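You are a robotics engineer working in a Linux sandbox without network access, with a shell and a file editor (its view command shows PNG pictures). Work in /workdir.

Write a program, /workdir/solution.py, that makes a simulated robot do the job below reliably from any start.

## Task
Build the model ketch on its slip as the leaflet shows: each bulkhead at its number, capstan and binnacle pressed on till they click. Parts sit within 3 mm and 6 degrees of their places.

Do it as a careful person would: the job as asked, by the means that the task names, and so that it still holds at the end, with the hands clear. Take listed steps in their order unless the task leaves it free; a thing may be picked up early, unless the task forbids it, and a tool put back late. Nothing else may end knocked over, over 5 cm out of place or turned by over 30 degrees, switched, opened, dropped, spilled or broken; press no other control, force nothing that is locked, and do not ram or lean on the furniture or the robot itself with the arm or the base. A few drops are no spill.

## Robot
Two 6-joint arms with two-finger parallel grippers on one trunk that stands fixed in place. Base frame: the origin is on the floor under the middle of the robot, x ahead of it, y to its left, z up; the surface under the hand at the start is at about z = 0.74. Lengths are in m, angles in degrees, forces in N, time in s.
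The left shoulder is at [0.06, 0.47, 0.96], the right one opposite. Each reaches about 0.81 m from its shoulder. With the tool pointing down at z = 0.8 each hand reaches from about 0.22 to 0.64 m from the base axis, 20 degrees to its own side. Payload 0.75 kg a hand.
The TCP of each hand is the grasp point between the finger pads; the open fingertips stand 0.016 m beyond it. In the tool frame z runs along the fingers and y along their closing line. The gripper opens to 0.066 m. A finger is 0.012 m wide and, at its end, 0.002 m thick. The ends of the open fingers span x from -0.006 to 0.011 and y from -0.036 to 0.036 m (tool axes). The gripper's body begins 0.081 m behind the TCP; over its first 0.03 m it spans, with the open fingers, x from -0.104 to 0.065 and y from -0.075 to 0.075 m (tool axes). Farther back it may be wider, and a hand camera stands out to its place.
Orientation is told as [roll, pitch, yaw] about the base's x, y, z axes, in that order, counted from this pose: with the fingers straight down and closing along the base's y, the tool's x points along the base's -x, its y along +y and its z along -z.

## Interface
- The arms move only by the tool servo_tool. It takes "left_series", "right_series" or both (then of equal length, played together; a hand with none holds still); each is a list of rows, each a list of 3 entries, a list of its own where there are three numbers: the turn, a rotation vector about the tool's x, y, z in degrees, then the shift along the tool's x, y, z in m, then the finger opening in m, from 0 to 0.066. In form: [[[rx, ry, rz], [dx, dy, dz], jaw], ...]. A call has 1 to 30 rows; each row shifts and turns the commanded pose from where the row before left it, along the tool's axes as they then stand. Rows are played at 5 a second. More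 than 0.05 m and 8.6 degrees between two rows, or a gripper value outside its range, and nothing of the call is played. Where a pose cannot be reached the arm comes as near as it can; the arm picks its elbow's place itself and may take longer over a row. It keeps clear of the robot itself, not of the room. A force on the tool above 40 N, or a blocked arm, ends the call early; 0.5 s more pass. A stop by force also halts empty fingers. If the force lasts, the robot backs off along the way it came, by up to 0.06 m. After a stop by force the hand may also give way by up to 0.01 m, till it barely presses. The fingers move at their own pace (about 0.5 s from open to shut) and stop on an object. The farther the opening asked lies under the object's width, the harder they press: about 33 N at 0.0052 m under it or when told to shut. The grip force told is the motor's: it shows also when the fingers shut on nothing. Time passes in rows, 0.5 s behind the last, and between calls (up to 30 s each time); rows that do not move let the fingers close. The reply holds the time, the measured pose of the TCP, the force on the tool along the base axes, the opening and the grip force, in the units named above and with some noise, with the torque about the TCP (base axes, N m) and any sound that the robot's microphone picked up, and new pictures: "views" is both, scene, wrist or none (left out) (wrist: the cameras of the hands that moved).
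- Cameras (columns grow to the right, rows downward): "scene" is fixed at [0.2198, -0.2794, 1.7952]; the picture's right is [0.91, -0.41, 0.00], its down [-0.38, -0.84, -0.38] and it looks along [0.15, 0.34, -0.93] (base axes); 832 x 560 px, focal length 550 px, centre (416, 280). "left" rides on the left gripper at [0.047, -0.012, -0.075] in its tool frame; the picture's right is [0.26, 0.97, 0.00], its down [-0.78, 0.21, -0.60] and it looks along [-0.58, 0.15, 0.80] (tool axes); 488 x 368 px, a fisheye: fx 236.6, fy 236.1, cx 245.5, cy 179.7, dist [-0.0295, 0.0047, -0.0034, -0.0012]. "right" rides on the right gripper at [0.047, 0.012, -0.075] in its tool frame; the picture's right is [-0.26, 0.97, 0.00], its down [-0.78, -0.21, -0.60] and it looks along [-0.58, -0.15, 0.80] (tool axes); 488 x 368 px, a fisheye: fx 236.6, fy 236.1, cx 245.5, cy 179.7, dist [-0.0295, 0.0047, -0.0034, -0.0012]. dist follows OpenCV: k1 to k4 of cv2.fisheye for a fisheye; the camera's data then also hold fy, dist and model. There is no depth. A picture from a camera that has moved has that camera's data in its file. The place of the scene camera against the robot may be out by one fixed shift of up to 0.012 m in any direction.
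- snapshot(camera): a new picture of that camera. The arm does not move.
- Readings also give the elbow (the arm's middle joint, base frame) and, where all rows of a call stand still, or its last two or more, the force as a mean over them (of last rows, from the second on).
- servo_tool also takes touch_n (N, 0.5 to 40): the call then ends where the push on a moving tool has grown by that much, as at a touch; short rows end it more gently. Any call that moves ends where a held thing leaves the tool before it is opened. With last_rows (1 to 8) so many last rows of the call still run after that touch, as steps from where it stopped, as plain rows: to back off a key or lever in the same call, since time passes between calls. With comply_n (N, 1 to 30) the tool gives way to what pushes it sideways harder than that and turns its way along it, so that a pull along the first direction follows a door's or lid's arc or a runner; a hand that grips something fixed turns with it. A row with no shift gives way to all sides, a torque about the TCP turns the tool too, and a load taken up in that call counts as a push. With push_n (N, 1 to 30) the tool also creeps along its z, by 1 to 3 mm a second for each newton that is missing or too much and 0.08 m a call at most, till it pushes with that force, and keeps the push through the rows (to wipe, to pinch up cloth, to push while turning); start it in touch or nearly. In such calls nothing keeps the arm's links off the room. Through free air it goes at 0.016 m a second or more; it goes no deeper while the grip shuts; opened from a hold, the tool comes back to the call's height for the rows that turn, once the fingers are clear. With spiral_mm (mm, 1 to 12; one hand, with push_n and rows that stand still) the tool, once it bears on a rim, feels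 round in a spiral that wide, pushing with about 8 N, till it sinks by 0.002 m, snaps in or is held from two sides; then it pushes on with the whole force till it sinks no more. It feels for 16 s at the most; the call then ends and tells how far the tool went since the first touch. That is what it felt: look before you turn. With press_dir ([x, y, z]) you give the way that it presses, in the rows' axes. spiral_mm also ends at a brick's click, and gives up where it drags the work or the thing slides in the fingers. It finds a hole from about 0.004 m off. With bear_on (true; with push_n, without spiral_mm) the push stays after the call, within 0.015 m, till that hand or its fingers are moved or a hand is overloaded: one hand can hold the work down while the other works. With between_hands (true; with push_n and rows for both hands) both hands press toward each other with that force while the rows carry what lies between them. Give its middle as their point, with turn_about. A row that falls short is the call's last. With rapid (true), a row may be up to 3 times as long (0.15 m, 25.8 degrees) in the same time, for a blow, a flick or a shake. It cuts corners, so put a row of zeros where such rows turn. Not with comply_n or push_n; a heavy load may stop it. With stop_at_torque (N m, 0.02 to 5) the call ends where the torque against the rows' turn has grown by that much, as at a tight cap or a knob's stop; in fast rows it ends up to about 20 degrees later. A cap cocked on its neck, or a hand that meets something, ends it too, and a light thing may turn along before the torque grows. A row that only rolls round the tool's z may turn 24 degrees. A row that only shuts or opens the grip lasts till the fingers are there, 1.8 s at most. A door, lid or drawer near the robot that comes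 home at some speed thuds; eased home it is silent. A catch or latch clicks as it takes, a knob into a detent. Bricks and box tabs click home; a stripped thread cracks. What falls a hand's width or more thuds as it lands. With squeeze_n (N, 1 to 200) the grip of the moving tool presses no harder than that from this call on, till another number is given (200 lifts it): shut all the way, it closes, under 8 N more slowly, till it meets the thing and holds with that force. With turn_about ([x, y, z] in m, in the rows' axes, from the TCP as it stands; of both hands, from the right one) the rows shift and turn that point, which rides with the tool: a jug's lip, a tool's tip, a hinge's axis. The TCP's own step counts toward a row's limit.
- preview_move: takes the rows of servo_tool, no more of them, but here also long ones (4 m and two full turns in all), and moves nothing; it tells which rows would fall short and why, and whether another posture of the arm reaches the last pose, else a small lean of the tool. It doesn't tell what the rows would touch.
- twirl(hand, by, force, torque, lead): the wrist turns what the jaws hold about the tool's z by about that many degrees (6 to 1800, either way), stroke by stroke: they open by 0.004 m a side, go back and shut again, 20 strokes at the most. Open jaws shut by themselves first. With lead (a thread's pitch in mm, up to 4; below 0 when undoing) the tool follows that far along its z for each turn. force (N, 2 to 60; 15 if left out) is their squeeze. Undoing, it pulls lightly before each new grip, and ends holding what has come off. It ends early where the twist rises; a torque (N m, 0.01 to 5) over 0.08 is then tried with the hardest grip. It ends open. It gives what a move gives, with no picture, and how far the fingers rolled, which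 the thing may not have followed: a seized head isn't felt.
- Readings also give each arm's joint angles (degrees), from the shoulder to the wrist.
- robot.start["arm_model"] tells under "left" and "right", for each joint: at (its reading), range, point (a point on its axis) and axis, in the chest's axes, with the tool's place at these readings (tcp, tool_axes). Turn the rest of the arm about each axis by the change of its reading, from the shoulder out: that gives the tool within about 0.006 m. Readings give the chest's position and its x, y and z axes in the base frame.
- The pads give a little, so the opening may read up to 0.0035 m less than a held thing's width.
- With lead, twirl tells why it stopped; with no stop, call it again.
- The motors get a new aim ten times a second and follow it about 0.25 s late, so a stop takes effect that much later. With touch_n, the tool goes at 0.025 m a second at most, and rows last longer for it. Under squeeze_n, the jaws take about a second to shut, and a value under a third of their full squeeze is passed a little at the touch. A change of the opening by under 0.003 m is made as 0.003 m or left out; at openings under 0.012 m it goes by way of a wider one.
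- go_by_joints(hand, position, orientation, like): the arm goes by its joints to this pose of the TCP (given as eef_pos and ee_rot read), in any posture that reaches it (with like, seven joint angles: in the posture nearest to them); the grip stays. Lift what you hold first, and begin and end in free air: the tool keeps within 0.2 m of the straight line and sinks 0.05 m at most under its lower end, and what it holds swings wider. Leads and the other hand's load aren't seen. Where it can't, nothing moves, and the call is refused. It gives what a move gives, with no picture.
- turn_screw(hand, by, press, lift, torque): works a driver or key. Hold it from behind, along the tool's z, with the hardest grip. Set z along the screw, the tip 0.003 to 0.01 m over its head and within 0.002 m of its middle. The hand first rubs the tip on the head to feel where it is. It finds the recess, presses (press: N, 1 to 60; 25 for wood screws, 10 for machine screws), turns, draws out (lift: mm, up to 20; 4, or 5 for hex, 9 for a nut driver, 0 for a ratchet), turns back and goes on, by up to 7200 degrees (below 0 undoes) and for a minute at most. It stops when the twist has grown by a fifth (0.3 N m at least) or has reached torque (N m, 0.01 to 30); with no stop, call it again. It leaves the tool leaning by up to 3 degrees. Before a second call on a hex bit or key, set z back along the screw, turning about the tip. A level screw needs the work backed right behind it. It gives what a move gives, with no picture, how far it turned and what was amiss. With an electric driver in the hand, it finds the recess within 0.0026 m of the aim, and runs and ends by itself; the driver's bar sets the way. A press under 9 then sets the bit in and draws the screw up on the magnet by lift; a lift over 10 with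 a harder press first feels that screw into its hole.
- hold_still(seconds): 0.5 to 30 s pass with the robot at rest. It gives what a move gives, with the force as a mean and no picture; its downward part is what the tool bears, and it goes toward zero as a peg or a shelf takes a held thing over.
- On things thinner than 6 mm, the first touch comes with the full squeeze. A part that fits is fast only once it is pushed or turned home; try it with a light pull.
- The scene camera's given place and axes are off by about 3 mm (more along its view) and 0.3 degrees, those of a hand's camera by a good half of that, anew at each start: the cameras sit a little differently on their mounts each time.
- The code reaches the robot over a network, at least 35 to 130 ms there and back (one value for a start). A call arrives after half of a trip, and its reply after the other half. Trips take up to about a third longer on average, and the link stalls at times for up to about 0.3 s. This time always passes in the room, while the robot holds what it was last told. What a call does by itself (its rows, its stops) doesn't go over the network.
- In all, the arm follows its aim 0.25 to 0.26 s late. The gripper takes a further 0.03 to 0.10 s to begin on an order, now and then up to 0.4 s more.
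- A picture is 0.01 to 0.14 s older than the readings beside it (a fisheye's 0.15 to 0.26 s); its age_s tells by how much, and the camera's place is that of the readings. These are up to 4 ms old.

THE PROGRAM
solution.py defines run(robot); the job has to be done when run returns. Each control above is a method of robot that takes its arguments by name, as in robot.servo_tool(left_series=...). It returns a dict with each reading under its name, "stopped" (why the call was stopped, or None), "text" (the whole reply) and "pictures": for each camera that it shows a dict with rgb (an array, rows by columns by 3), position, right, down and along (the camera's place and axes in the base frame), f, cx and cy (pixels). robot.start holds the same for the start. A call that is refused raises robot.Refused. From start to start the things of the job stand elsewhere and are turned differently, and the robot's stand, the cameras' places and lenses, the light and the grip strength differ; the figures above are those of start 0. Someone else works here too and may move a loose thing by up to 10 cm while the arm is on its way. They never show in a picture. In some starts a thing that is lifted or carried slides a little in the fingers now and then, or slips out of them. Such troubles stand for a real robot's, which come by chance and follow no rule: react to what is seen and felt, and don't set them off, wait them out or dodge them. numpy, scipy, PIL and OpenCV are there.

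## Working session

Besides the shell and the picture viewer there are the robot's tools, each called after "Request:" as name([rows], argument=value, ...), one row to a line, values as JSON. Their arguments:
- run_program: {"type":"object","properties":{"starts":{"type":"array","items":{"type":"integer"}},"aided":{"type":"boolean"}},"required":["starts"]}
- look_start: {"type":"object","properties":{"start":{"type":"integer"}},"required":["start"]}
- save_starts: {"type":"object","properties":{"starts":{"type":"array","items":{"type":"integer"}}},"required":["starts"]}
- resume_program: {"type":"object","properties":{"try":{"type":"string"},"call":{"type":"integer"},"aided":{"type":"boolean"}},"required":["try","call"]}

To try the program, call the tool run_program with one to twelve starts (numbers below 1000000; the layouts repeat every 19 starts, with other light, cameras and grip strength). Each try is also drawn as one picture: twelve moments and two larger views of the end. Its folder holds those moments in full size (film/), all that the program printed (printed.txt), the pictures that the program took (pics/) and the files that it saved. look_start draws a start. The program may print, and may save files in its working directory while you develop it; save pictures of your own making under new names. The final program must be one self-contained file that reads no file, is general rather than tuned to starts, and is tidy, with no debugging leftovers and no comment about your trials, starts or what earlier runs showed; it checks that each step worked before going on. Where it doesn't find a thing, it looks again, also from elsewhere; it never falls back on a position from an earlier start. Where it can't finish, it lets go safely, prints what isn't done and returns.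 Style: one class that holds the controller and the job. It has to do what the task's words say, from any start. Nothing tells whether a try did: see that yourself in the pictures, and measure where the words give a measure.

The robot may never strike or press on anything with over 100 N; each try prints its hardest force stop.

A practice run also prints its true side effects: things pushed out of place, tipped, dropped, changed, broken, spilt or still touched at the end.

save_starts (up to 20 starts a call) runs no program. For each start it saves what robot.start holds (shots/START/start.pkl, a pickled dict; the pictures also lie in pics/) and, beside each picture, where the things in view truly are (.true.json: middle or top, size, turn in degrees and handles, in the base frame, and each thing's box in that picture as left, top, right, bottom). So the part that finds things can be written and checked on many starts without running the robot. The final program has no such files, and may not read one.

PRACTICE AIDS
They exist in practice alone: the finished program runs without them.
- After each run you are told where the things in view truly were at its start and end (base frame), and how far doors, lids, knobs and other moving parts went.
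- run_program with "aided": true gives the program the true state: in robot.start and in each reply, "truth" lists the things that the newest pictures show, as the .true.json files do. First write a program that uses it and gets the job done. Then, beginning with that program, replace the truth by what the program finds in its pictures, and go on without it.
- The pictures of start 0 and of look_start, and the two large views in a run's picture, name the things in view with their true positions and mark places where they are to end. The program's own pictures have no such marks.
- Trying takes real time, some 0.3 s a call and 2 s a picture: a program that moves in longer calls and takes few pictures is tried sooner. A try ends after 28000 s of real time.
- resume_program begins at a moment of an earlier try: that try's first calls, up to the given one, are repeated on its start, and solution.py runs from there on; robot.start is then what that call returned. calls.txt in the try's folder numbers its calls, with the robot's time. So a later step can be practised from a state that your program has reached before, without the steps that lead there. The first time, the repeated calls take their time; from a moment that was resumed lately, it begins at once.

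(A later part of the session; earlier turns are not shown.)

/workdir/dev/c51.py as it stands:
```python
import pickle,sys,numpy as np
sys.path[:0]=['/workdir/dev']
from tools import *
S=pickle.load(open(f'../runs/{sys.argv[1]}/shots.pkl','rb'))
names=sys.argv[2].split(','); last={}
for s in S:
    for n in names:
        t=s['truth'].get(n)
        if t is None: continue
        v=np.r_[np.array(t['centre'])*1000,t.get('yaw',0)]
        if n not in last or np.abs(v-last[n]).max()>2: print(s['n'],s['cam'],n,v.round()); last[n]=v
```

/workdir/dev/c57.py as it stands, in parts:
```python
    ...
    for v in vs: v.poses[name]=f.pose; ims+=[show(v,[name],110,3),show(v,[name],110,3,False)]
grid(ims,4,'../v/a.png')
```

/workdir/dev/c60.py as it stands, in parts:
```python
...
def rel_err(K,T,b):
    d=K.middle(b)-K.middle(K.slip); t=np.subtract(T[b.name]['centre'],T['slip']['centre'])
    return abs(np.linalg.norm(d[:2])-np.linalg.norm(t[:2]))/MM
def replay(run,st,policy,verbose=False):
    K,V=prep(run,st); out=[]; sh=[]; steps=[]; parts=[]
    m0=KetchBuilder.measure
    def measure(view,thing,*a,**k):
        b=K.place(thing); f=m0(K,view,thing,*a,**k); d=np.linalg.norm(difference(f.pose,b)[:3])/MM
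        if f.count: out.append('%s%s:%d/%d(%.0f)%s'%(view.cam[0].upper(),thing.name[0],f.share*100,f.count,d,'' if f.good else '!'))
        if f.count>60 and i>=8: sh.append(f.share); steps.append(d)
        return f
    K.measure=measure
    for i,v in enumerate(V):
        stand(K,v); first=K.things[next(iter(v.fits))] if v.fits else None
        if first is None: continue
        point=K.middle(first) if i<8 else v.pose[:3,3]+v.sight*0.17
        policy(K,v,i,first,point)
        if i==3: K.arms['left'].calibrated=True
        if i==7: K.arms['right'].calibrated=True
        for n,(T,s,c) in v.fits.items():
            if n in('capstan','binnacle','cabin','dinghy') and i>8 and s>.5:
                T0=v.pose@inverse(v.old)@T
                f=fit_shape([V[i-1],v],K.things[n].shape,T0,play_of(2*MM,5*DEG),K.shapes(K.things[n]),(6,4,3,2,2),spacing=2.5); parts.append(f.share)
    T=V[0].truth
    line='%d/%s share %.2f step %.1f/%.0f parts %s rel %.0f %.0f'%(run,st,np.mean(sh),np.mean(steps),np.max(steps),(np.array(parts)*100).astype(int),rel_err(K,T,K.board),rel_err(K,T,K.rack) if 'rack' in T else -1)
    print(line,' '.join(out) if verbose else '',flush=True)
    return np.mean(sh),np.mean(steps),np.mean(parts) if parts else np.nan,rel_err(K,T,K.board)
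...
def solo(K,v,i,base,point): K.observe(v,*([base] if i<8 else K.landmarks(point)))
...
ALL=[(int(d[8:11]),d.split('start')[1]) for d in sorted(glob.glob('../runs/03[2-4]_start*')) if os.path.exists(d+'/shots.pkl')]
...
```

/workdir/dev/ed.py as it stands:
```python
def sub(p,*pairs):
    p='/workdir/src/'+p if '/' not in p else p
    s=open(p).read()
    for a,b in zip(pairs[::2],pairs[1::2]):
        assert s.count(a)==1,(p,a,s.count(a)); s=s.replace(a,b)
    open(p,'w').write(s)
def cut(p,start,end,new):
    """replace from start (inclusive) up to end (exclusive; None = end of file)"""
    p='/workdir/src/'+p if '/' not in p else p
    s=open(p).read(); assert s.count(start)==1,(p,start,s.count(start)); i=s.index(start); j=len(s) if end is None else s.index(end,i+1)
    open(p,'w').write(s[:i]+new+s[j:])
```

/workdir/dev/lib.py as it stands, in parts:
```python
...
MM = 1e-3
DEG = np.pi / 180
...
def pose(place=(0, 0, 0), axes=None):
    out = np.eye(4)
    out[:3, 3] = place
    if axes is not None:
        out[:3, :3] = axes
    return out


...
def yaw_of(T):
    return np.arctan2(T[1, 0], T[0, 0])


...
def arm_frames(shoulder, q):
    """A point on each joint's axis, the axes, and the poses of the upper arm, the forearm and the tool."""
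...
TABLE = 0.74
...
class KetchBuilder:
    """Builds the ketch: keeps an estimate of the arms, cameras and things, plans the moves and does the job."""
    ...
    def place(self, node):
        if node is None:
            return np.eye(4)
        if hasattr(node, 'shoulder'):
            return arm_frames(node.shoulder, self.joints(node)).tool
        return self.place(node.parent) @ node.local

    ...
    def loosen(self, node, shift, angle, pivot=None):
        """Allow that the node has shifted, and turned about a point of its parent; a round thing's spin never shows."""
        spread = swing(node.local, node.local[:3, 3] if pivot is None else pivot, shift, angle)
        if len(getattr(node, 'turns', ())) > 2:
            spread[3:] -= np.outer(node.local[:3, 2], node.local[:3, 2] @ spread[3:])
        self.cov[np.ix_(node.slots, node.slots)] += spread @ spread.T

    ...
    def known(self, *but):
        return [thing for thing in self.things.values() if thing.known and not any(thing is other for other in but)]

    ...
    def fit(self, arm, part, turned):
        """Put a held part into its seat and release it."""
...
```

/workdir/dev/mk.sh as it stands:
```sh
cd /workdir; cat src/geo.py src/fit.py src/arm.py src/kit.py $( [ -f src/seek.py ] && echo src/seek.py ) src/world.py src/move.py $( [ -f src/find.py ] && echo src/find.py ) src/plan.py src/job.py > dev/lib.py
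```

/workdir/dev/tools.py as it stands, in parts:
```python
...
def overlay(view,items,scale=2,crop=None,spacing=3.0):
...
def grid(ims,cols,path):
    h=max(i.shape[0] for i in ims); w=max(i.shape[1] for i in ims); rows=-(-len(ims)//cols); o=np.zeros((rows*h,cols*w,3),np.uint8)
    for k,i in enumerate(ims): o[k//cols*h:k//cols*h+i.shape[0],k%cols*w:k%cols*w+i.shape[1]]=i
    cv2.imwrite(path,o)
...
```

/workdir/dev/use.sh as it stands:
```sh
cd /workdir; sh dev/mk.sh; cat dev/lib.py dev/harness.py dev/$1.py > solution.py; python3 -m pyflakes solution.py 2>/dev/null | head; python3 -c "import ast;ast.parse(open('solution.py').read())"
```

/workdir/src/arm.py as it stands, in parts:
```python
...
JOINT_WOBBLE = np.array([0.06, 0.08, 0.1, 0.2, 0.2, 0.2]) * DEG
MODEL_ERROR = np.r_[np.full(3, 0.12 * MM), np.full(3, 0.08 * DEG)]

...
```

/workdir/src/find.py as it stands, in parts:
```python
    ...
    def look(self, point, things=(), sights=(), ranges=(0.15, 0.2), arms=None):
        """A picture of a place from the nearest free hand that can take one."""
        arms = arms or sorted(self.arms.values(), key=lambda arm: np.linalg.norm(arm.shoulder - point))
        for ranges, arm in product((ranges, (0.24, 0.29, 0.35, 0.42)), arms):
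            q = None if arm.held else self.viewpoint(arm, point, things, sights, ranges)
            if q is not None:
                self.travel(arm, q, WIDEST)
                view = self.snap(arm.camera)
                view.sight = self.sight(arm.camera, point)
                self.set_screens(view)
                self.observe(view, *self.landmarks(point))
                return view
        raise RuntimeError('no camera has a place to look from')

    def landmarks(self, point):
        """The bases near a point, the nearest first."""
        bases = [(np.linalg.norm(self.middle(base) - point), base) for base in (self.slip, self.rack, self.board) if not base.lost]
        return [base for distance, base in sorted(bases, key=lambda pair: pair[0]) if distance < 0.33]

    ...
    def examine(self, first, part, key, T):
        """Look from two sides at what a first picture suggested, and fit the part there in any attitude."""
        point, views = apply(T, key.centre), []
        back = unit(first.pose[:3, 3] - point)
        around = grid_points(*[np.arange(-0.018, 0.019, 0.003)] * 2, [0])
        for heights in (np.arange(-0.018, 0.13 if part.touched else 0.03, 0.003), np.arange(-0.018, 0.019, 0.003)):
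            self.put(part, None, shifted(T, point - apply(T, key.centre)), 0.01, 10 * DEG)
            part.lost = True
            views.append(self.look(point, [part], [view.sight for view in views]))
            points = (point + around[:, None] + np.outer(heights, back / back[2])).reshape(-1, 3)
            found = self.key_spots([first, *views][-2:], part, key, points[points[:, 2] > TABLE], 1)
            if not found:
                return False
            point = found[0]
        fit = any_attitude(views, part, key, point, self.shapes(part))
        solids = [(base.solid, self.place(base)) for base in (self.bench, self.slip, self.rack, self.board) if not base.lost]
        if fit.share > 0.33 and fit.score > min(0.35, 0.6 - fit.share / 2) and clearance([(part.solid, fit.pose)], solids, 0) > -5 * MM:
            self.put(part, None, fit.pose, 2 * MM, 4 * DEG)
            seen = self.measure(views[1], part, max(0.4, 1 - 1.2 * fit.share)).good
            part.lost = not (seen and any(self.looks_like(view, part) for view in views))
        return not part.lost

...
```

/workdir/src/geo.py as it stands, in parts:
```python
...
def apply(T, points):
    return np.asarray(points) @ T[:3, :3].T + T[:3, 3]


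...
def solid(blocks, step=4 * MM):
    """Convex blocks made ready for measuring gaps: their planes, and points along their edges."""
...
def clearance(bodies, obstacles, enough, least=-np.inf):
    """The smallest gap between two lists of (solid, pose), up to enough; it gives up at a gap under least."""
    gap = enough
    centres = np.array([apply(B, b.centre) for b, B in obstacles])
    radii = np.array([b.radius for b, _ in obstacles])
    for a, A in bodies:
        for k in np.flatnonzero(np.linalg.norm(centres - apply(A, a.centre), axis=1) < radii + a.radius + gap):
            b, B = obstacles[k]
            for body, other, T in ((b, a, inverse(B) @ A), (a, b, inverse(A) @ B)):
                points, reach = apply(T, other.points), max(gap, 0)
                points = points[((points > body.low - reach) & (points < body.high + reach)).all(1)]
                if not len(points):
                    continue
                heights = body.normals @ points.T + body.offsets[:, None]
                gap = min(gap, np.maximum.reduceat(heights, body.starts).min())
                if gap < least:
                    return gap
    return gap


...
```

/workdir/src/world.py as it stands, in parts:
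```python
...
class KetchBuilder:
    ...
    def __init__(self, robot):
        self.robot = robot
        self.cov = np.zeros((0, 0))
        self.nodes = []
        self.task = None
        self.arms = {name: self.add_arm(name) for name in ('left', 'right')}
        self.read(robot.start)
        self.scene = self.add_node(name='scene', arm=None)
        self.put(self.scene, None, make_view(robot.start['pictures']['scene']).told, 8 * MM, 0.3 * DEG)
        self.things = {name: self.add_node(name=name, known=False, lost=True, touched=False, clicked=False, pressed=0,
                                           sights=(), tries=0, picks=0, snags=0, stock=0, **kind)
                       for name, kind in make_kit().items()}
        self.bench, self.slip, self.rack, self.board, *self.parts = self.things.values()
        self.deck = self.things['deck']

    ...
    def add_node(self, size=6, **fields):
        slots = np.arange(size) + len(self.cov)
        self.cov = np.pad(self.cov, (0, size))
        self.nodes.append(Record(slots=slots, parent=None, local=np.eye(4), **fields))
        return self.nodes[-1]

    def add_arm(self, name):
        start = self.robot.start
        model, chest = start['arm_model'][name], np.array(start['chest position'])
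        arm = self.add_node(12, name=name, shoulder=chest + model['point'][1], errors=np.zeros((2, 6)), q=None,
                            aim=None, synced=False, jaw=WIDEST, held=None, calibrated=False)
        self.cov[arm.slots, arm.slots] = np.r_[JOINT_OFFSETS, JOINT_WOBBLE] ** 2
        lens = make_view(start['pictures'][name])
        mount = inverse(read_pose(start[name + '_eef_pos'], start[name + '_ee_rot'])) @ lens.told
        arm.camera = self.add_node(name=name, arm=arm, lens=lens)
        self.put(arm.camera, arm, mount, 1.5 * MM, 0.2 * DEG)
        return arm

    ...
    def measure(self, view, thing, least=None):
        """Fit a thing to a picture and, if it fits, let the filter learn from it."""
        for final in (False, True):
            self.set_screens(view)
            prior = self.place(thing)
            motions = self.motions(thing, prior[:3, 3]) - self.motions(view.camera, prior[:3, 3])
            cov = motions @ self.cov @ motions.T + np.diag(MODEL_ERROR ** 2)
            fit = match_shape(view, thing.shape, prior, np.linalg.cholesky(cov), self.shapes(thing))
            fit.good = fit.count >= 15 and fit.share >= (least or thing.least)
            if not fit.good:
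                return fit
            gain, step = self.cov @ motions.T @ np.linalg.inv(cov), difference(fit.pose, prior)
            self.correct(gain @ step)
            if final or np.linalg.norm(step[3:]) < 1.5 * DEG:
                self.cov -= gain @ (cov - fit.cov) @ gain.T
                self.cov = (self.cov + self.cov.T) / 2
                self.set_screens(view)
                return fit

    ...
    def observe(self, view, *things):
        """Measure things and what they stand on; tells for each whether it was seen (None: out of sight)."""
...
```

```bash
cd /workdir/dev && sed -i "s/    T=V\[0\].truth/    T=V[-1].truth/; s/rel_err(K,T,K.rack) if 'rack' in T else -1/rel_err(K,T,K.rack)/; s/^    d=K.middle(b)-K.middle(K.slip); t=/    if b.name not in T: return np.nan\n    d=K.middle(b)-K.middle(K.slip); t=/" c60.py && export OMP_NUM_THREADS=1 OPENBLAS_NUM_THREADS=1 && (time python3 c60.py old > /tmp/old.txt) 2>&1 | grep real;  cat /tmp/old.txt
```

```text
real	7m36.209s
32/1 share 0.67 step 1.6/3 parts [48 60 59 91] rel 2 3 
32/10 share 0.71 step 1.7/2 parts [59 62 54 58] rel 3 4 
32/11 share 0.72 step 1.2/3 parts [86 71 60] rel 3 4 
32/12 share 0.71 step 1.3/3 parts [59 57 53 86] rel 2 1 
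32/14 share 0.80 step 2.3/4 parts [61 53 74 84] rel 5 4 
32/15 share 0.68 step 1.3/2 parts [78 74 60 90] rel 3 1 
32/16 share 0.65 step 1.7/3 parts [80 47 75 93] rel 3 3 
32/17 share 0.74 step 1.2/2 parts [60 68 72 85] rel 3 1 
32/9 share 0.70 step 1.4/2 parts [63 70 74 93] rel 4 2 
33/100 share 0.67 step 1.6/5 parts [40 68 84 85] rel 2 1 
33/101 share 0.69 step 1.0/4 parts [79 75 65] rel 1 1 
33/102 share 0.74 step 1.1/2 parts [75 56 79 87] rel 3 4 
33/103 share 0.65 step 1.9/3 parts [67 66 79 87] rel 3 3 
33/104 share 0.72 step 2.2/4 parts [59 68 73 83] rel 3 2 
33/105 share 0.64 step 1.0/4 parts [52 44 71 89] rel 4 2 
33/106 share 0.79 step 1.3/3 parts [76 70 73 92] rel 1 1 
33/107 share 0.73 step 1.8/3 parts [69 72 66 74] rel 4 1 
34/101 share 0.68 step 1.2/2 parts [62 78 74 91] rel 1 1 
34/107 share 0.81 step 1.0/2 parts [76 71 77 92] rel 3 2 
34/200 share 0.72 step 1.5/4 parts [48 49 77 76] rel 4 3 
34/201 share 0.72 step 2.0/3 parts [70 56 60 92] rel 4 1 
34/202 share 0.65 step 2.1/4 parts [76 78 54 77] rel 5 0 
34/203 share 0.74 step 1.8/3 parts [53 64 72 86] rel 5 0 
34/204 share 0.74 step 1.6/4 parts [50 64 68 90] rel 3 3 
34/205 share 0.66 step 1.4/2 parts [56 67 60 89] rel 2 1 
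34/206 share 0.68 step 1.3/3 parts [77 63 53 79] rel 5 3 
34/207 share 0.61 step 3.2/10 parts [39] rel 7 1 
34/208 share 0.66 step 1.9/4 parts [46 66 60 83] rel 2 0 
34/209 share 0.74 step 1.5/5 parts [49 49 70 94] rel 3 3 
old [0.704 1.586 0.693 3.349]
```

```bash
cd /workdir/dev && export OMP_NUM_THREADS=1 OPENBLAS_NUM_THREADS=1; python3 c60.py solo > /tmp/solo.txt & python3 c60.py near > /tmp/near.txt; wait; paste <(cut -d' ' -f1,3,5,7- /tmp/solo.txt) <(cut -d' ' -f3,5,7- /tmp/near.txt); tail -qn1 /tmp/solo.txt /tmp/near.txt
```

```text
32/1 0.65 2.6/4 [37 53 57 89] rel 3 3 	0.65 2.6/4 [37 53 57 89] rel 3 3 
32/10 0.71 1.7/2 [59 62 54 58] rel 3 4 	0.71 1.7/2 [59 62 54 58] rel 3 4 
32/11 0.72 1.2/3 [86 71 59] rel 3 3 	0.72 1.2/3 [86 71 59] rel 3 3 
32/12 0.72 1.1/2 [56 51 56 86] rel 3 1 	0.72 1.1/2 [56 51 56 86] rel 3 1 
32/14 0.80 2.4/4 [61 53 62 83] rel 5 2 	0.80 2.4/4 [61 53 62 83] rel 5 2 
32/15 0.68 1.3/4 [66 61 59 90] rel 4 1 	0.68 1.3/4 [66 61 59 90] rel 4 1 
32/16 0.66 1.5/3 [81 48 74 93] rel 3 4 	0.66 1.5/3 [81 48 74 93] rel 3 4 
32/17 0.73 1.3/2 [62 68 70 85] rel 3 1 	0.73 1.3/2 [62 68 70 85] rel 3 1 
32/9 0.70 1.4/2 [63 70 74 93] rel 4 2 	0.70 1.4/2 [63 70 74 93] rel 4 2 
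33/100 0.67 1.6/5 [40 68 84 85] rel 2 1 	0.67 1.6/5 [40 68 84 85] rel 2 1 
33/101 0.69 1.0/4 [79 75 65] rel 1 1 	0.69 1.1/4 [81 75 67] rel 1 1 
33/102 0.74 1.1/2 [75 56 79 87] rel 3 4 	0.74 1.1/2 [75 56 79 87] rel 3 4 
33/103 0.65 1.9/3 [67 66 79 87] rel 3 3 	0.65 1.9/3 [67 66 79 87] rel 3 3 
33/104 0.72 2.2/4 [59 68 73 83] rel 3 2 	0.72 2.2/4 [59 68 73 83] rel 3 2 
33/105 0.64 1.0/4 [52 44 71 89] rel 4 2 	0.64 1.0/4 [52 44 71 89] rel 4 2 
33/106 0.78 1.0/2 [75 72 72 93] rel 1 1 	0.78 1.0/2 [75 72 72 93] rel 1 1 
33/107 0.73 1.6/3 [70 71 65 65] rel 4 2 	0.73 1.6/3 [70 71 65 65] rel 4 2 
34/101 0.68 1.2/2 [62 78 74 91] rel 1 1 	0.68 1.2/2 [62 78 74 91] rel 1 1 
34/107 0.80 1.8/3 [72 68 71 88] rel 3 2 	0.80 1.8/3 [72 68 71 88] rel 3 2 
34/200 0.72 1.5/4 [48 49 77 76] rel 4 3 	0.72 1.5/4 [48 49 77 76] rel 4 3 
34/201 0.73 1.9/3 [72 54 60 92] rel 3 1 	0.73 1.9/3 [72 54 60 92] rel 3 1 
34/202 0.65 2.1/3 [76 78 53 77] rel 4 0 	0.65 2.1/3 [76 78 53 77] rel 4 0 
34/203 0.74 1.9/4 [51 61 70 84] rel 5 1 	0.74 1.9/4 [51 61 70 84] rel 5 1 
34/204 0.74 1.9/4 [50 61 71 90] rel 3 2 	0.74 1.9/4 [50 61 71 90] rel 3 2 
34/205 0.66 1.4/2 [59 69 63 89] rel 3 1 	0.66 1.4/2 [59 69 63 89] rel 3 1 
34/206 0.69 1.4/3 [75 62 53 79] rel 4 4 	0.72 1.6/3 [75 62 52 78] rel 4 3 
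34/207 0.69 2.3/9 [63] rel 4 2 	0.74 2.5/9 [63] rel 5 1 
34/208 0.66 1.9/4 [46 66 60 83] rel 2 0 	0.66 1.9/4 [46 66 60 83] rel 2 0 
34/209 0.74 1.5/5 [49 49 70 94] rel 3 3 	0.74 1.5/5 [49 49 70 94] rel 3 3 
solo 1.61 0.693 ]	1.624 3.312]
solo [0.707 1.61  0.693 3.25 ]
near [0.709 1.624 0.694 3.312]
```

```bash
cd /workdir/dev && python3 c51.py 034_start207 "board,slip" | head; cat > c61.py <<'E'
from c60 import *
import c60
ims=[]
def pol(K,v,i,base,point):
    before={t.name:K.place(t) for t in K.known()}; p0=v.pose.copy()
    solo(K,v,i,base,point)
    print(i,v.n,v.cam,base.name,(K.arms[v.cam].errors[0]/DEG).round(1),(K.arms[v.cam].q/DEG).round(0),K.place(K.board)[:2,3],'%.1f'%(yaw_of(K.place(K.board))/DEG))
    if 4<=i<10:
        im=overlay(v,[(t.shape,K.place(t)) for t in(K.slip,K.board,K.deck)],1.25); ims.append(im)
replay(34,'207',pol,True); grid(ims,3,'../v/a.png')
E
python3 c61.py
```

```text
5 scene board [ 455. -290.  755.  -90.]
5 scene slip [483.  41. 791. -83.]
0 7 left slip [ 0.2 -0.2  0.2  2.3  1.1 -1.2] [-44.  24.  92.  -2.  35.  -2.] [ 0.45  -0.272] 0.0
1 9 left slip [-0.3 -0.1  0.1  3.2  1.3 -2.6] [ -26.   53.   47.  -40.   85. -153.] [ 0.451 -0.275] 0.1
2 11 left rack [-0.4  0.1 -0.2  3.3  1.3 -2.7] [ -15.   20.  101.    8.   60. -117.] [ 0.451 -0.276] 0.1
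3 14 left rack [-0.5 -0.1  0.1  3.1  1.3 -2.7] [ 12.  22. 104. -36.  61. 114.] [ 0.45  -0.276] 0.1
4 16 right slip [ 0.7 -0.2 -0.1  0.3 -0.4  3.5] [ 44.  37.  73.  20.  45. 107.] [ 0.45  -0.275] 0.1
5 18 right slip [ 0.6 -0.  -0.2  0.7 -0.5  3.1] [ 77.  54.  49. -53.  79. 146.] [ 0.451 -0.275] 0.2
6 20 right board [ 0.6 -0.2 -0.2  1.  -0.7  3.1] [ 36.  49.  55. -15. 102. 152.] [ 0.447 -0.279] 0.2
7 23 right board [ 0.6 -0.4  0.2  0.6 -0.3  3.5] [ -4.  17. 142. 100.  44.  20.] [ 0.447 -0.281] 0.1
8 25 right board [ 0.8 -0.6  0.6  0.8 -0.2  3.6] [  2.  17. 128.  66.  31. -57.] [ 0.447 -0.281] 0.2
9 28 right board [ 0.8 -0.4  0.5  0.9 -0.3  3.5] [  32.   45.   72.  -14.   96. -146.] [ 0.448 -0.281] 0.2
10 30 right board [ 0.8 -0.2  0.2  0.7 -0.2  3.4] [  -6.   38.   83.   28.   73. -121.] [ 0.449 -0.281] 0.4
11 32 right board [ 0.8 -0.3  0.2  0.7 -0.2  3.4] [  -4.   22.  133.  129.   26. -154.] [ 0.449 -0.281] 0.4
12 34 right board [ 0.8 -0.2  0.2  0.7 -0.2  3.4] [  -2.   18.  135.  130.   24. -153.] [ 0.449 -0.281] 0.4
13 37 right board [ 0.8 -0.2  0.2  0.7 -0.2  3.4] [  -1.   24.   97.   13.   57. -155.] [ 0.45  -0.281] 0.4
14 42 right board [ 0.8 -0.2  0.2  0.7 -0.2  3.4] [ 11.  -9. 124.  -0.  57.   8.] [ 0.45  -0.281] 0.4
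15 44 right board [ 0.8 -0.2  0.2  0.7 -0.2  3.4] [ 34.   8. 105.  12.  55.  28.] [ 0.45  -0.281] 0.4
16 46 left slip [-0.7 -0.2  0.6  2.8  1.  -2.7] [-69.  56.  62.  49.  65.  41.] [ 0.45  -0.281] 0.5
17 48 left slip [-0.7 -0.2  0.5  3.   1.  -2.9] [-43.  56.  35. -12.  86.  60.] [ 0.45  -0.281] 0.5
18 50 left slip [-0.7 -0.2  0.6  3.   1.  -2.9] [-34.  41.  50. -14.  99.  65.] [ 0.45  -0.281] 0.4
19 52 right board [ 0.8 -0.2  0.1  0.7 -0.2  3.4] [ 24.  38.  85.  33.  49. -81.] [ 0.45  -0.281] 0.4
20 55 right board [ 0.7 -0.2  0.1  0.7 -0.2  3.4] [  60.   50.   62.  -44.   84. -146.] [ 0.451 -0.282] 0.4
21 58 right board [ 0.7 -0.1  0.   0.7 -0.2  3.4] [ 22.  47.  67.  31.  66. -95.] [ 0.451 -0.282] 0.3
22 61 right board [ 0.7 -0.1 -0.1  0.7 -0.2  3.4] [  58.   48.   72.  -45.   77. -143.] [ 0.451 -0.283] 0.4
23 63 left rack [-0.7 -0.2  0.7  2.9  0.9 -2.9] [-18.  38.  63.   4. 107.  51.] [ 0.451 -0.283] 0.4
24 70 right board [ 0.7 -0.1 -0.   0.7 -0.2  3.4] [  5.  12. 133.  34.  47. -17.] [ 0.451 -0.283] 0.4
34/207 share 0.69 step 2.3/9 parts [63] rel 4 2 Ls:84/466(2) Ls:69/398(3) Lr:75/360(4) Lr:65/448(5) Rs:83/518(0) Rs:64/271(5) Rb:68/174(10) Rb:53/147(9) Rb:59/115(9) Rb:76/89(4) Rb:61/271(5) Rb:59/153(2) Rb:64/167(1) Rb:70/260(1) Rb:87/92(2) Rb:82/142(2) Rs:50/209(0) Ls:64/380(3) Lb:22/25(0)! Ls:85/415(1) Lb:54/135(2) Ls:85/398(1) Rb:97/195(0) Rs:39/227(3)! Rb:59/227(3) Rs:62/378(3) Rb:95/103(0) Rs:62/293(2) Rb:61/237(2) Rs:64/239(1) Lr:72/324(4) Rb:70/162(2)
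```

View /workdir/v/a.png

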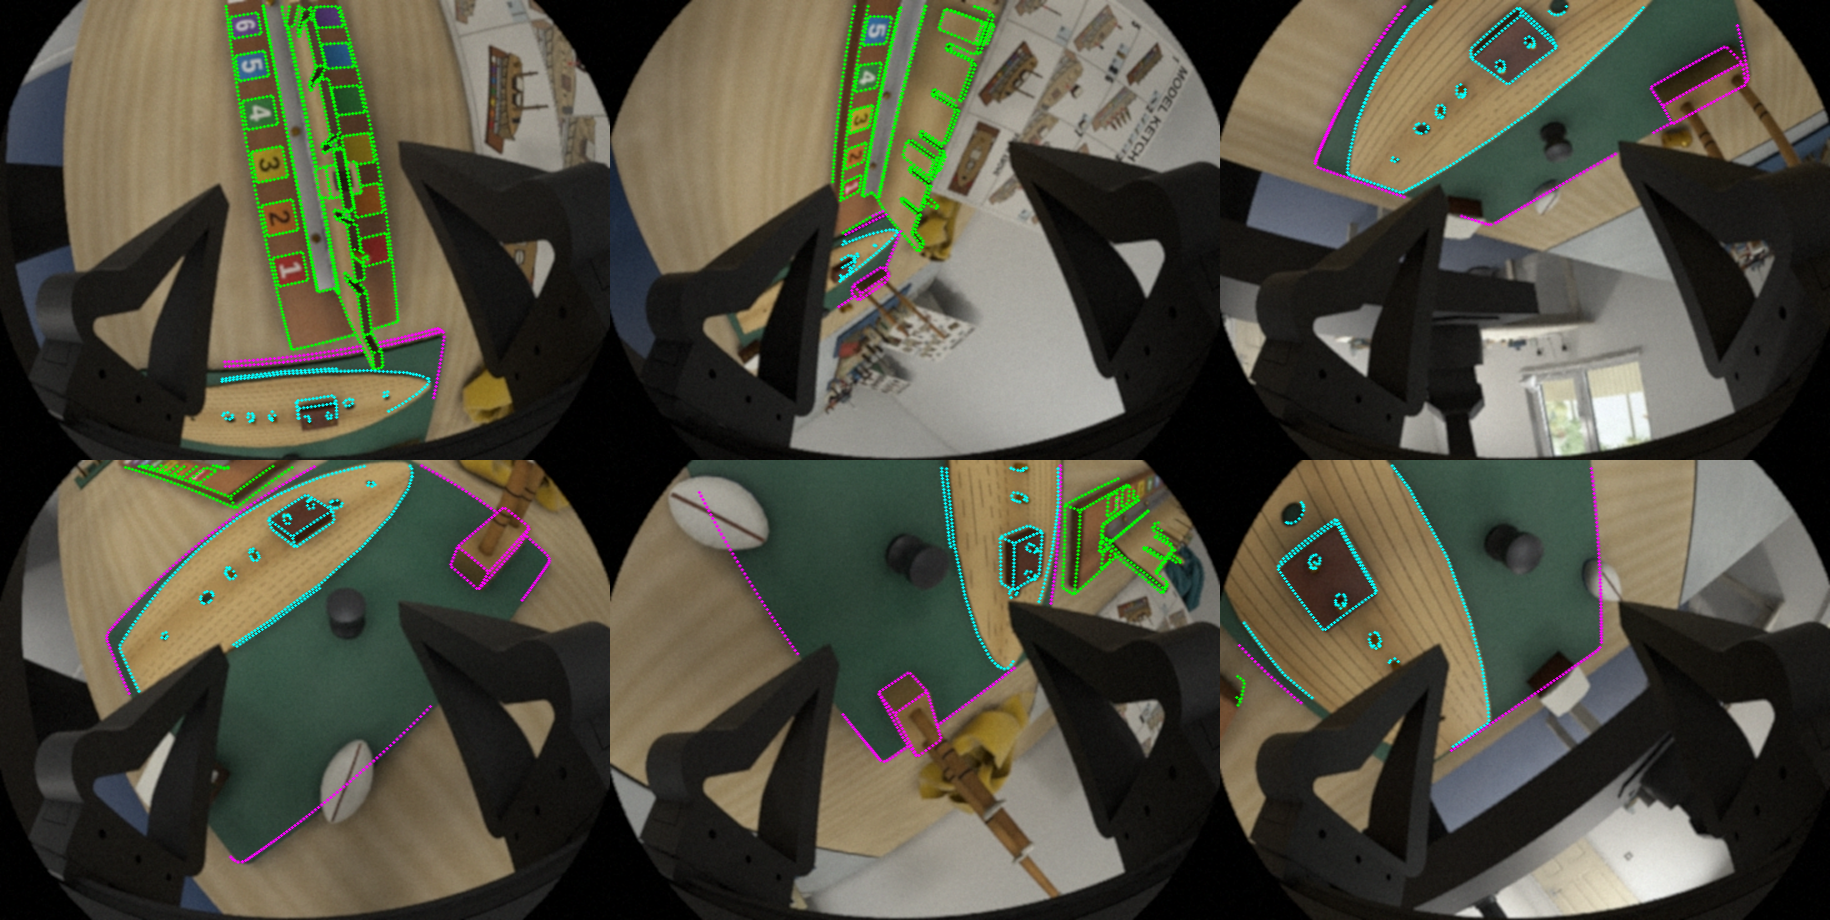

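```bash
cd /workdir/dev && cat > c62.py <<'E'
from c60 import *
import c60, lib
mode=sys.argv[1]; W=float(sys.argv[2])
lib.JOINT_WOBBLE=lib.JOINT_WOBBLE*W
def loads(arm):
    f=arm_frames(arm.shoulder,arm.q); hand=f.tool[:3,3]-f.tool[:3,2]*.11+f.tool[:3,0]*0.0
    g=np.cross(f.axes,hand-f.points)[:,2]/np.array([1,.5,.35,.09,.09,1]); g[5]=np.cross(f.axes[5],f.tool[:3,0])[2]
    return np.tanh(g*6) if 'play' in mode else g
if 'sag' in mode or 'play' in mode:
    KetchBuilder.joints=staticmethod(lambda arm: arm.q+arm.errors.sum(0)+(arm.sag*loads(arm) if hasattr(arm,'sag') else 0))
    m0=KetchBuilder.motions; c0=KetchBuilder.correct
    def motions(s,node,point):
        out=m0(s,node,point)
        for a in s.arms.values():
            if hasattr(a,'sag'): out[:,a.sl]=out[:,a.slots[:6]]*loads(a)
        return out
    def correct(s,e):
        c0(s,e)
        for a in s.arms.values():
            if hasattr(a,'sag'): a.sag=a.sag+e[a.sl]
    KetchBuilder.motions=motions; KetchBuilder.correct=correct
last={}
def pol(K,v,i,base,point):
    if i==0:
        last['K']=K
        for b in(K.slip,K.rack,K.board,K.deck): K.loosen(b,(2.5*MM,2.5*MM,0),(0,0,.4*DEG))
        if 'sag' in mode or 'play' in mode:
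            for a in K.arms.values():
                a.sl=np.arange(6)+len(K.cov); K.cov=np.pad(K.cov,(0,6)); K.cov[a.sl,a.sl]=(np.array([0.01,.4,.4,.6,.6,.3])*DEG)**2; a.sag=np.zeros(6)
    solo(K,v,i,base,point)
res=[]
for r,s in ALL[::2]:
    res.append(replay(r,s,pol))
    if 'sag' in mode or 'play' in mode: print('    ',*[(a.sag/DEG).round(1) for a in last['K'].arms.values()])
print(mode,W,np.nanmean(res,0))
E
export OMP_NUM_THREADS=1 OPENBLAS_NUM_THREADS=1; python3 c62.py plain 1 > /tmp/a1.txt & python3 c62.py sag 1 > /tmp/a2.txt; wait; python3 c62.py plain 2 > /tmp/a3.txt & python3 c62.py play 1 > /tmp/a4.txt; wait; tail -qn1 /tmp/a[1-4].txt; grep 207 /tmp/a[1-4].txt; grep '^  ' /tmp/a2.txt;  grep '^  ' /tmp/a4.txt | head -6
```

```text
plain 1.0 [0.717 1.054 0.724 1.478]
sag 1.0 [0.721 1.094 0.721 1.6  ]
plain 2.0 [0.728 1.372 0.719 1.846]
play 1.0 [0.718 1.078 0.717 1.631]
/tmp/a1.txt:34/207 share 0.75 step 1.0/4 parts [63] rel 2 1 
/tmp/a2.txt:34/207 share 0.75 step 1.0/4 parts [61] rel 2 1 
/tmp/a3.txt:34/207 share 0.76 step 1.4/5 parts [61] rel 2 1 
/tmp/a4.txt:34/207 share 0.75 step 1.1/5 parts [57] rel 2 1 
     [ 0.  -0.1 -0.2 -0.3  0.3  0. ] [ 0.   0.1 -0.  -0.2 -0.1 -0.1]
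     [ 0.  -0.1 -0.1  0.   0.1  0.1] [ 0.   0.1  0.1 -0.1  0.1  0. ]
     [ 0.  -0.  -0.1  0.1  0.2 -0. ] [ 0.   0.1  0.1 -0.4 -0.1 -0.1]
     [ 0.  -0.   0.  -0.4 -0.2  0. ] [ 0.   0.3  0.2 -0.1 -0.3 -0. ]
     [ 0.  -0.1 -0.1 -0.1  0.1 -0.1] [ 0.  -0.1 -0.1 -0.   0.2 -0. ]
     [ 0.   0.   0.1  0.   0.  -0. ] [ 0.  -0.3  0.2 -0.  -0.   0. ]
     [ 0.  -0.4 -0.2  0.   0.1  0.2] [ 0.  -0.   0.1 -0.2  0.  -0.1]
     [ 0.   0.  -0.   0.1  0.1  0. ] [ 0.  -0.1 -0.  -0.3 -0.2  0. ]
     [ 0.   0.   0.  -0.1  0.  -0.2] [ 0.  -0.3 -0.  -0.   0.1 -0. ]
     [ 0.  -0.   0.  -0.1  0.  -0.1] [ 0.  -0.1 -0.1  0.1  0.1 -0. ]
     [ 0.  -0.2  0.   0.   0.2 -0. ] [ 0.  -0.2 -0.1 -0.2 -0.1 -0.1]
     [ 0.   0.3 -0.   0.2  0.3  0. ] [ 0.  -0.3 -0.1 -0.4 -0.2 -0. ]
     [ 0.  -0.   0.   0.1  0.1 -0.2] [ 0.  -0.4 -0.2 -0.2 -0.2  0.1]
     [ 0.  -0.5 -0.2  0.2 -0.1 -0. ] [ 0.   0.1 -0.1 -0.2 -0.  -0.1]
     [ 0.  -0.1 -0.2  0.1  0.2 -0.1] [ 0.   0.  -0.3 -0.2 -0.   0. ]
     [ 0.   0.  -0.1 -0.2  0.3 -0. ] [ 0.   0.   0.  -0.1 -0.1 -0.1]
     [ 0.  -0.   0.  -0.   0.   0.1] [ 0.  -0.   0.1 -0.   0.   0. ]
     [ 0.   0.  -0.  -0.   0.1 -0. ] [ 0.   0.  -0.  -0.2 -0.1 -0. ]
     [ 0.   0.   0.  -0.3 -0.2  0. ] [ 0.   0.  -0.  -0.1 -0.1  0. ]
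     [ 0.   0.  -0.  -0.   0.  -0.1] [ 0.   0.   0.  -0.   0.1 -0. ]
     [ 0.  -0.   0.1  0.   0.  -0. ] [ 0.  0. -0. -0.  0.  0.]
```

```bash
cd /workdir/dev && cat > p1.py <<'E'
from ed import *
sub('arm.py',"MODEL_ERROR = np.r_[np.full(3, 0.12 * MM), np.full(3, 0.08 * DEG)]",
"HAND_CAMERA_ERROR = np.repeat([0.12 * MM, 0.08 * DEG], 3)\nSCENE_CAMERA_ERROR = np.repeat([2.5 * MM, 0.4 * DEG], 3)")
sub('world.py',"self.add_node(name='scene', arm=None)","self.add_node(name='scene', arm=None, error=SCENE_CAMERA_ERROR)",
"self.add_node(name=name, arm=arm, lens=lens)","self.add_node(name=name, arm=arm, lens=lens, error=HAND_CAMERA_ERROR)",
"np.diag(MODEL_ERROR ** 2)","np.diag(view.camera.error ** 2)")
sub('find.py',"self.observe(view, *self.landmarks(point))","self.observe(view, *self.landmarks(point)[:None if arm.calibrated else 1])",
"""        solids = [(base.solid, self.place(base)) for base in (self.bench, self.slip, self.rack, self.board) if not base.lost]
        if fit.share > 0.33 and fit.score > min(0.35, 0.6 - fit.share / 2) and clearance([(part.solid, fit.pose)], solids, 0) > -5 * MM:
""","""        solids = [(base.solid, self.place(base)) for base in (self.slip, self.rack, self.board) if not base.lost]
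        sunk = max(TABLE - apply(fit.pose, part.solid.points)[:, 2].min(), -clearance([(part.solid, fit.pose)], solids, 0))
        if fit.share > 0.33 and fit.score > min(0.35, 0.6 - fit.share / 2) and sunk < 6 * MM:
""")
sub('geo.py',"    centres = np.array([apply(B, b.centre) for b, B in obstacles])\n","    centres = np.reshape([apply(B, b.centre) for b, B in obstacles], (-1, 3))\n")
E
PYTHONPATH=. python3 p1.py && sh mk.sh && rm -f /tmp/k_* && cat > c62.py <<'E'
from c60 import *
res=[replay(r,s,solo) for r,s in ALL[int(sys.argv[1])::2]]; print(np.nanmean(res,0))
E
export OMP_NUM_THREADS=1 OPENBLAS_NUM_THREADS=1; python3 c62.py 0 > /tmp/a1.txt & python3 c62.py 1 > /tmp/a2.txt; wait; cat /tmp/a[12].txt
```

```text
32/1 share 0.67 step 1.1/2 parts [53 60 69 91] rel 1 1 
32/11 share 0.72 step 1.0/2 parts [89 71 61] rel 1 1 
32/14 share 0.81 step 0.7/1 parts [74 54 80 87] rel 1 0 
32/16 share 0.67 step 1.0/2 parts [81 55 78 92] rel 0 1 
32/9 share 0.71 step 1.5/3 parts [48 72 68 64] rel 1 1 
33/101 share 0.70 step 0.9/3 parts [78 75 68] rel 0 1 
33/103 share 0.65 step 1.2/2 parts [72 65 75 86] rel 1 3 
33/105 share 0.64 step 0.7/3 parts [67 37 69 89] rel 2 1 
33/107 share 0.71 step 0.8/2 parts [69 57 67 86] rel 1 2 
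34/107 share 0.81 step 0.6/2 parts [75 72 77 93] rel 1 1 
34/201 share 0.75 step 1.0/2 parts [56 57 80 92] rel 1 1 
34/203 share 0.74 step 1.4/3 parts [68 64 72 93] rel 2 2 
34/205 share 0.67 step 1.3/3 parts [78 73 80 85] rel 2 3 
34/207 share 0.75 step 0.9/5 parts [63] rel 2 1 
34/209 share 0.76 step 0.8/2 parts [60 61 71 94] rel 1 0 
[0.717 1.002 0.723 1.217]
32/10 share 0.72 step 1.9/3 parts [74 44 71 59] rel 1 0 
32/12 share 0.72 step 0.9/2 parts [73 64 67 88] rel 2 1 
32/15 share 0.68 step 1.3/3 parts [77 71 67 90] rel 2 2 
32/17 share 0.75 step 0.6/1 parts [67 72 73 88] rel 1 1 
33/100 share 0.67 step 1.5/5 parts [38 68 83 85] rel 1 1 
33/102 share 0.76 step 1.0/2 parts [56 47 79 90] rel 2 0 
33/104 share 0.76 step 1.3/4 parts [64 73 71 91] rel 1 1 
33/106 share 0.79 step 1.0/2 parts [77 72 74 93] rel 0 1 
34/101 share 0.67 step 1.2/2 parts [71 78 75 91] rel 1 1 
34/200 share 0.72 step 0.6/1 parts [77 49 79 78] rel 2 1 
34/202 share 0.67 step 1.1/2 parts [72 78 57 88] rel 2 0 
34/204 share 0.75 step 1.3/2 parts [62 60 63 90] rel 1 1 
34/206 share 0.71 step 1.1/2 parts [76 46 54 81] rel 2 0 
34/208 share 0.67 step 1.6/3 parts [55 65 62 83] rel 2 2 
[0.718 1.17  0.718 1.368]
```

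```bash
cd /workdir && sh dev/use.sh m5 && cat dev/lg.py | cut -c1-260; df -h . | tail -1; du -sh runs
```

```text
# compact log: python3 dev/lg.py run start...
import sys,re,glob
r=sys.argv[1]
for d in ([f'/workdir/runs/{r}_start{s}' for s in sys.argv[2:]] or sorted(glob.glob(f'/workdir/runs/{r}_start*'))):
    out=[]; on=False; last=0; L=open(d+'/log.txt').read().split('\n')
    on=not any('SURVEY' in l for l in L)
    for l in L:
        m=re.match(r'\[(\d+)\] (.*)',l)
        if not m:
            if re.match(r'\w+Error',l): out.append('!!'+l[:150])
            continue
        n,t=int(m.group(1)),re.sub(r' +',' ',m.group(2)).replace('bulkhead ','b').replace('[ ','[')
        if t.startswith('SURVEY'): on=True; out.append(f'S{n}'); last=n; continue
        if not on and not re.search('TROUBLE|REPLY|Trace',t): continue
        if re.match(r'== check|plan_|home |review \d+ \[\]|drag slip|verify|feel True|found (bench|slip|rack|board)',t) or "['heard: snap']" in t: continue
        m=re.match(r'MOUNTED (.*?) \[(.*?)\] \[(.*?)\]',t)
        if m:
            import numpy as np
            e=np.linalg.norm(np.array(m.group(2).split(),float)); a=np.linalg.norm(np.array(m.group(3).split(),float))
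            t='%s+%d'%(m.group(1).upper()[:5],n-last)+('(%.1fmm %.1fd)'%(e,a) if e>1.4 or a>2.8 else ''); last=n; out.append(t); continue
        t=re.sub(r'RuntimeError|LookupError|REPLY servo_tool None|\(0\.\d+ -?0\.\d+ 0\.740 y|rec ','',t); t=re.sub(r'^(drag \w+|hand_over|put_down|press_on).*',r'\1',t); t=re.sub(r'^feel False \d+','FF',t)
        out.append(f'[{n}]'+t[:100])
    ded=[]
    for t in out:
        if ded and re.sub(r'^\[\d+\]','',t)==re.sub(r'^\[\d+\]','',ded[-1]): continue
        ded.append(t)
    print('==',d.split('_start')[1],' '.join(ded))
/dev/vda        252G   12G   70G  15% /
9.8G	runs
```

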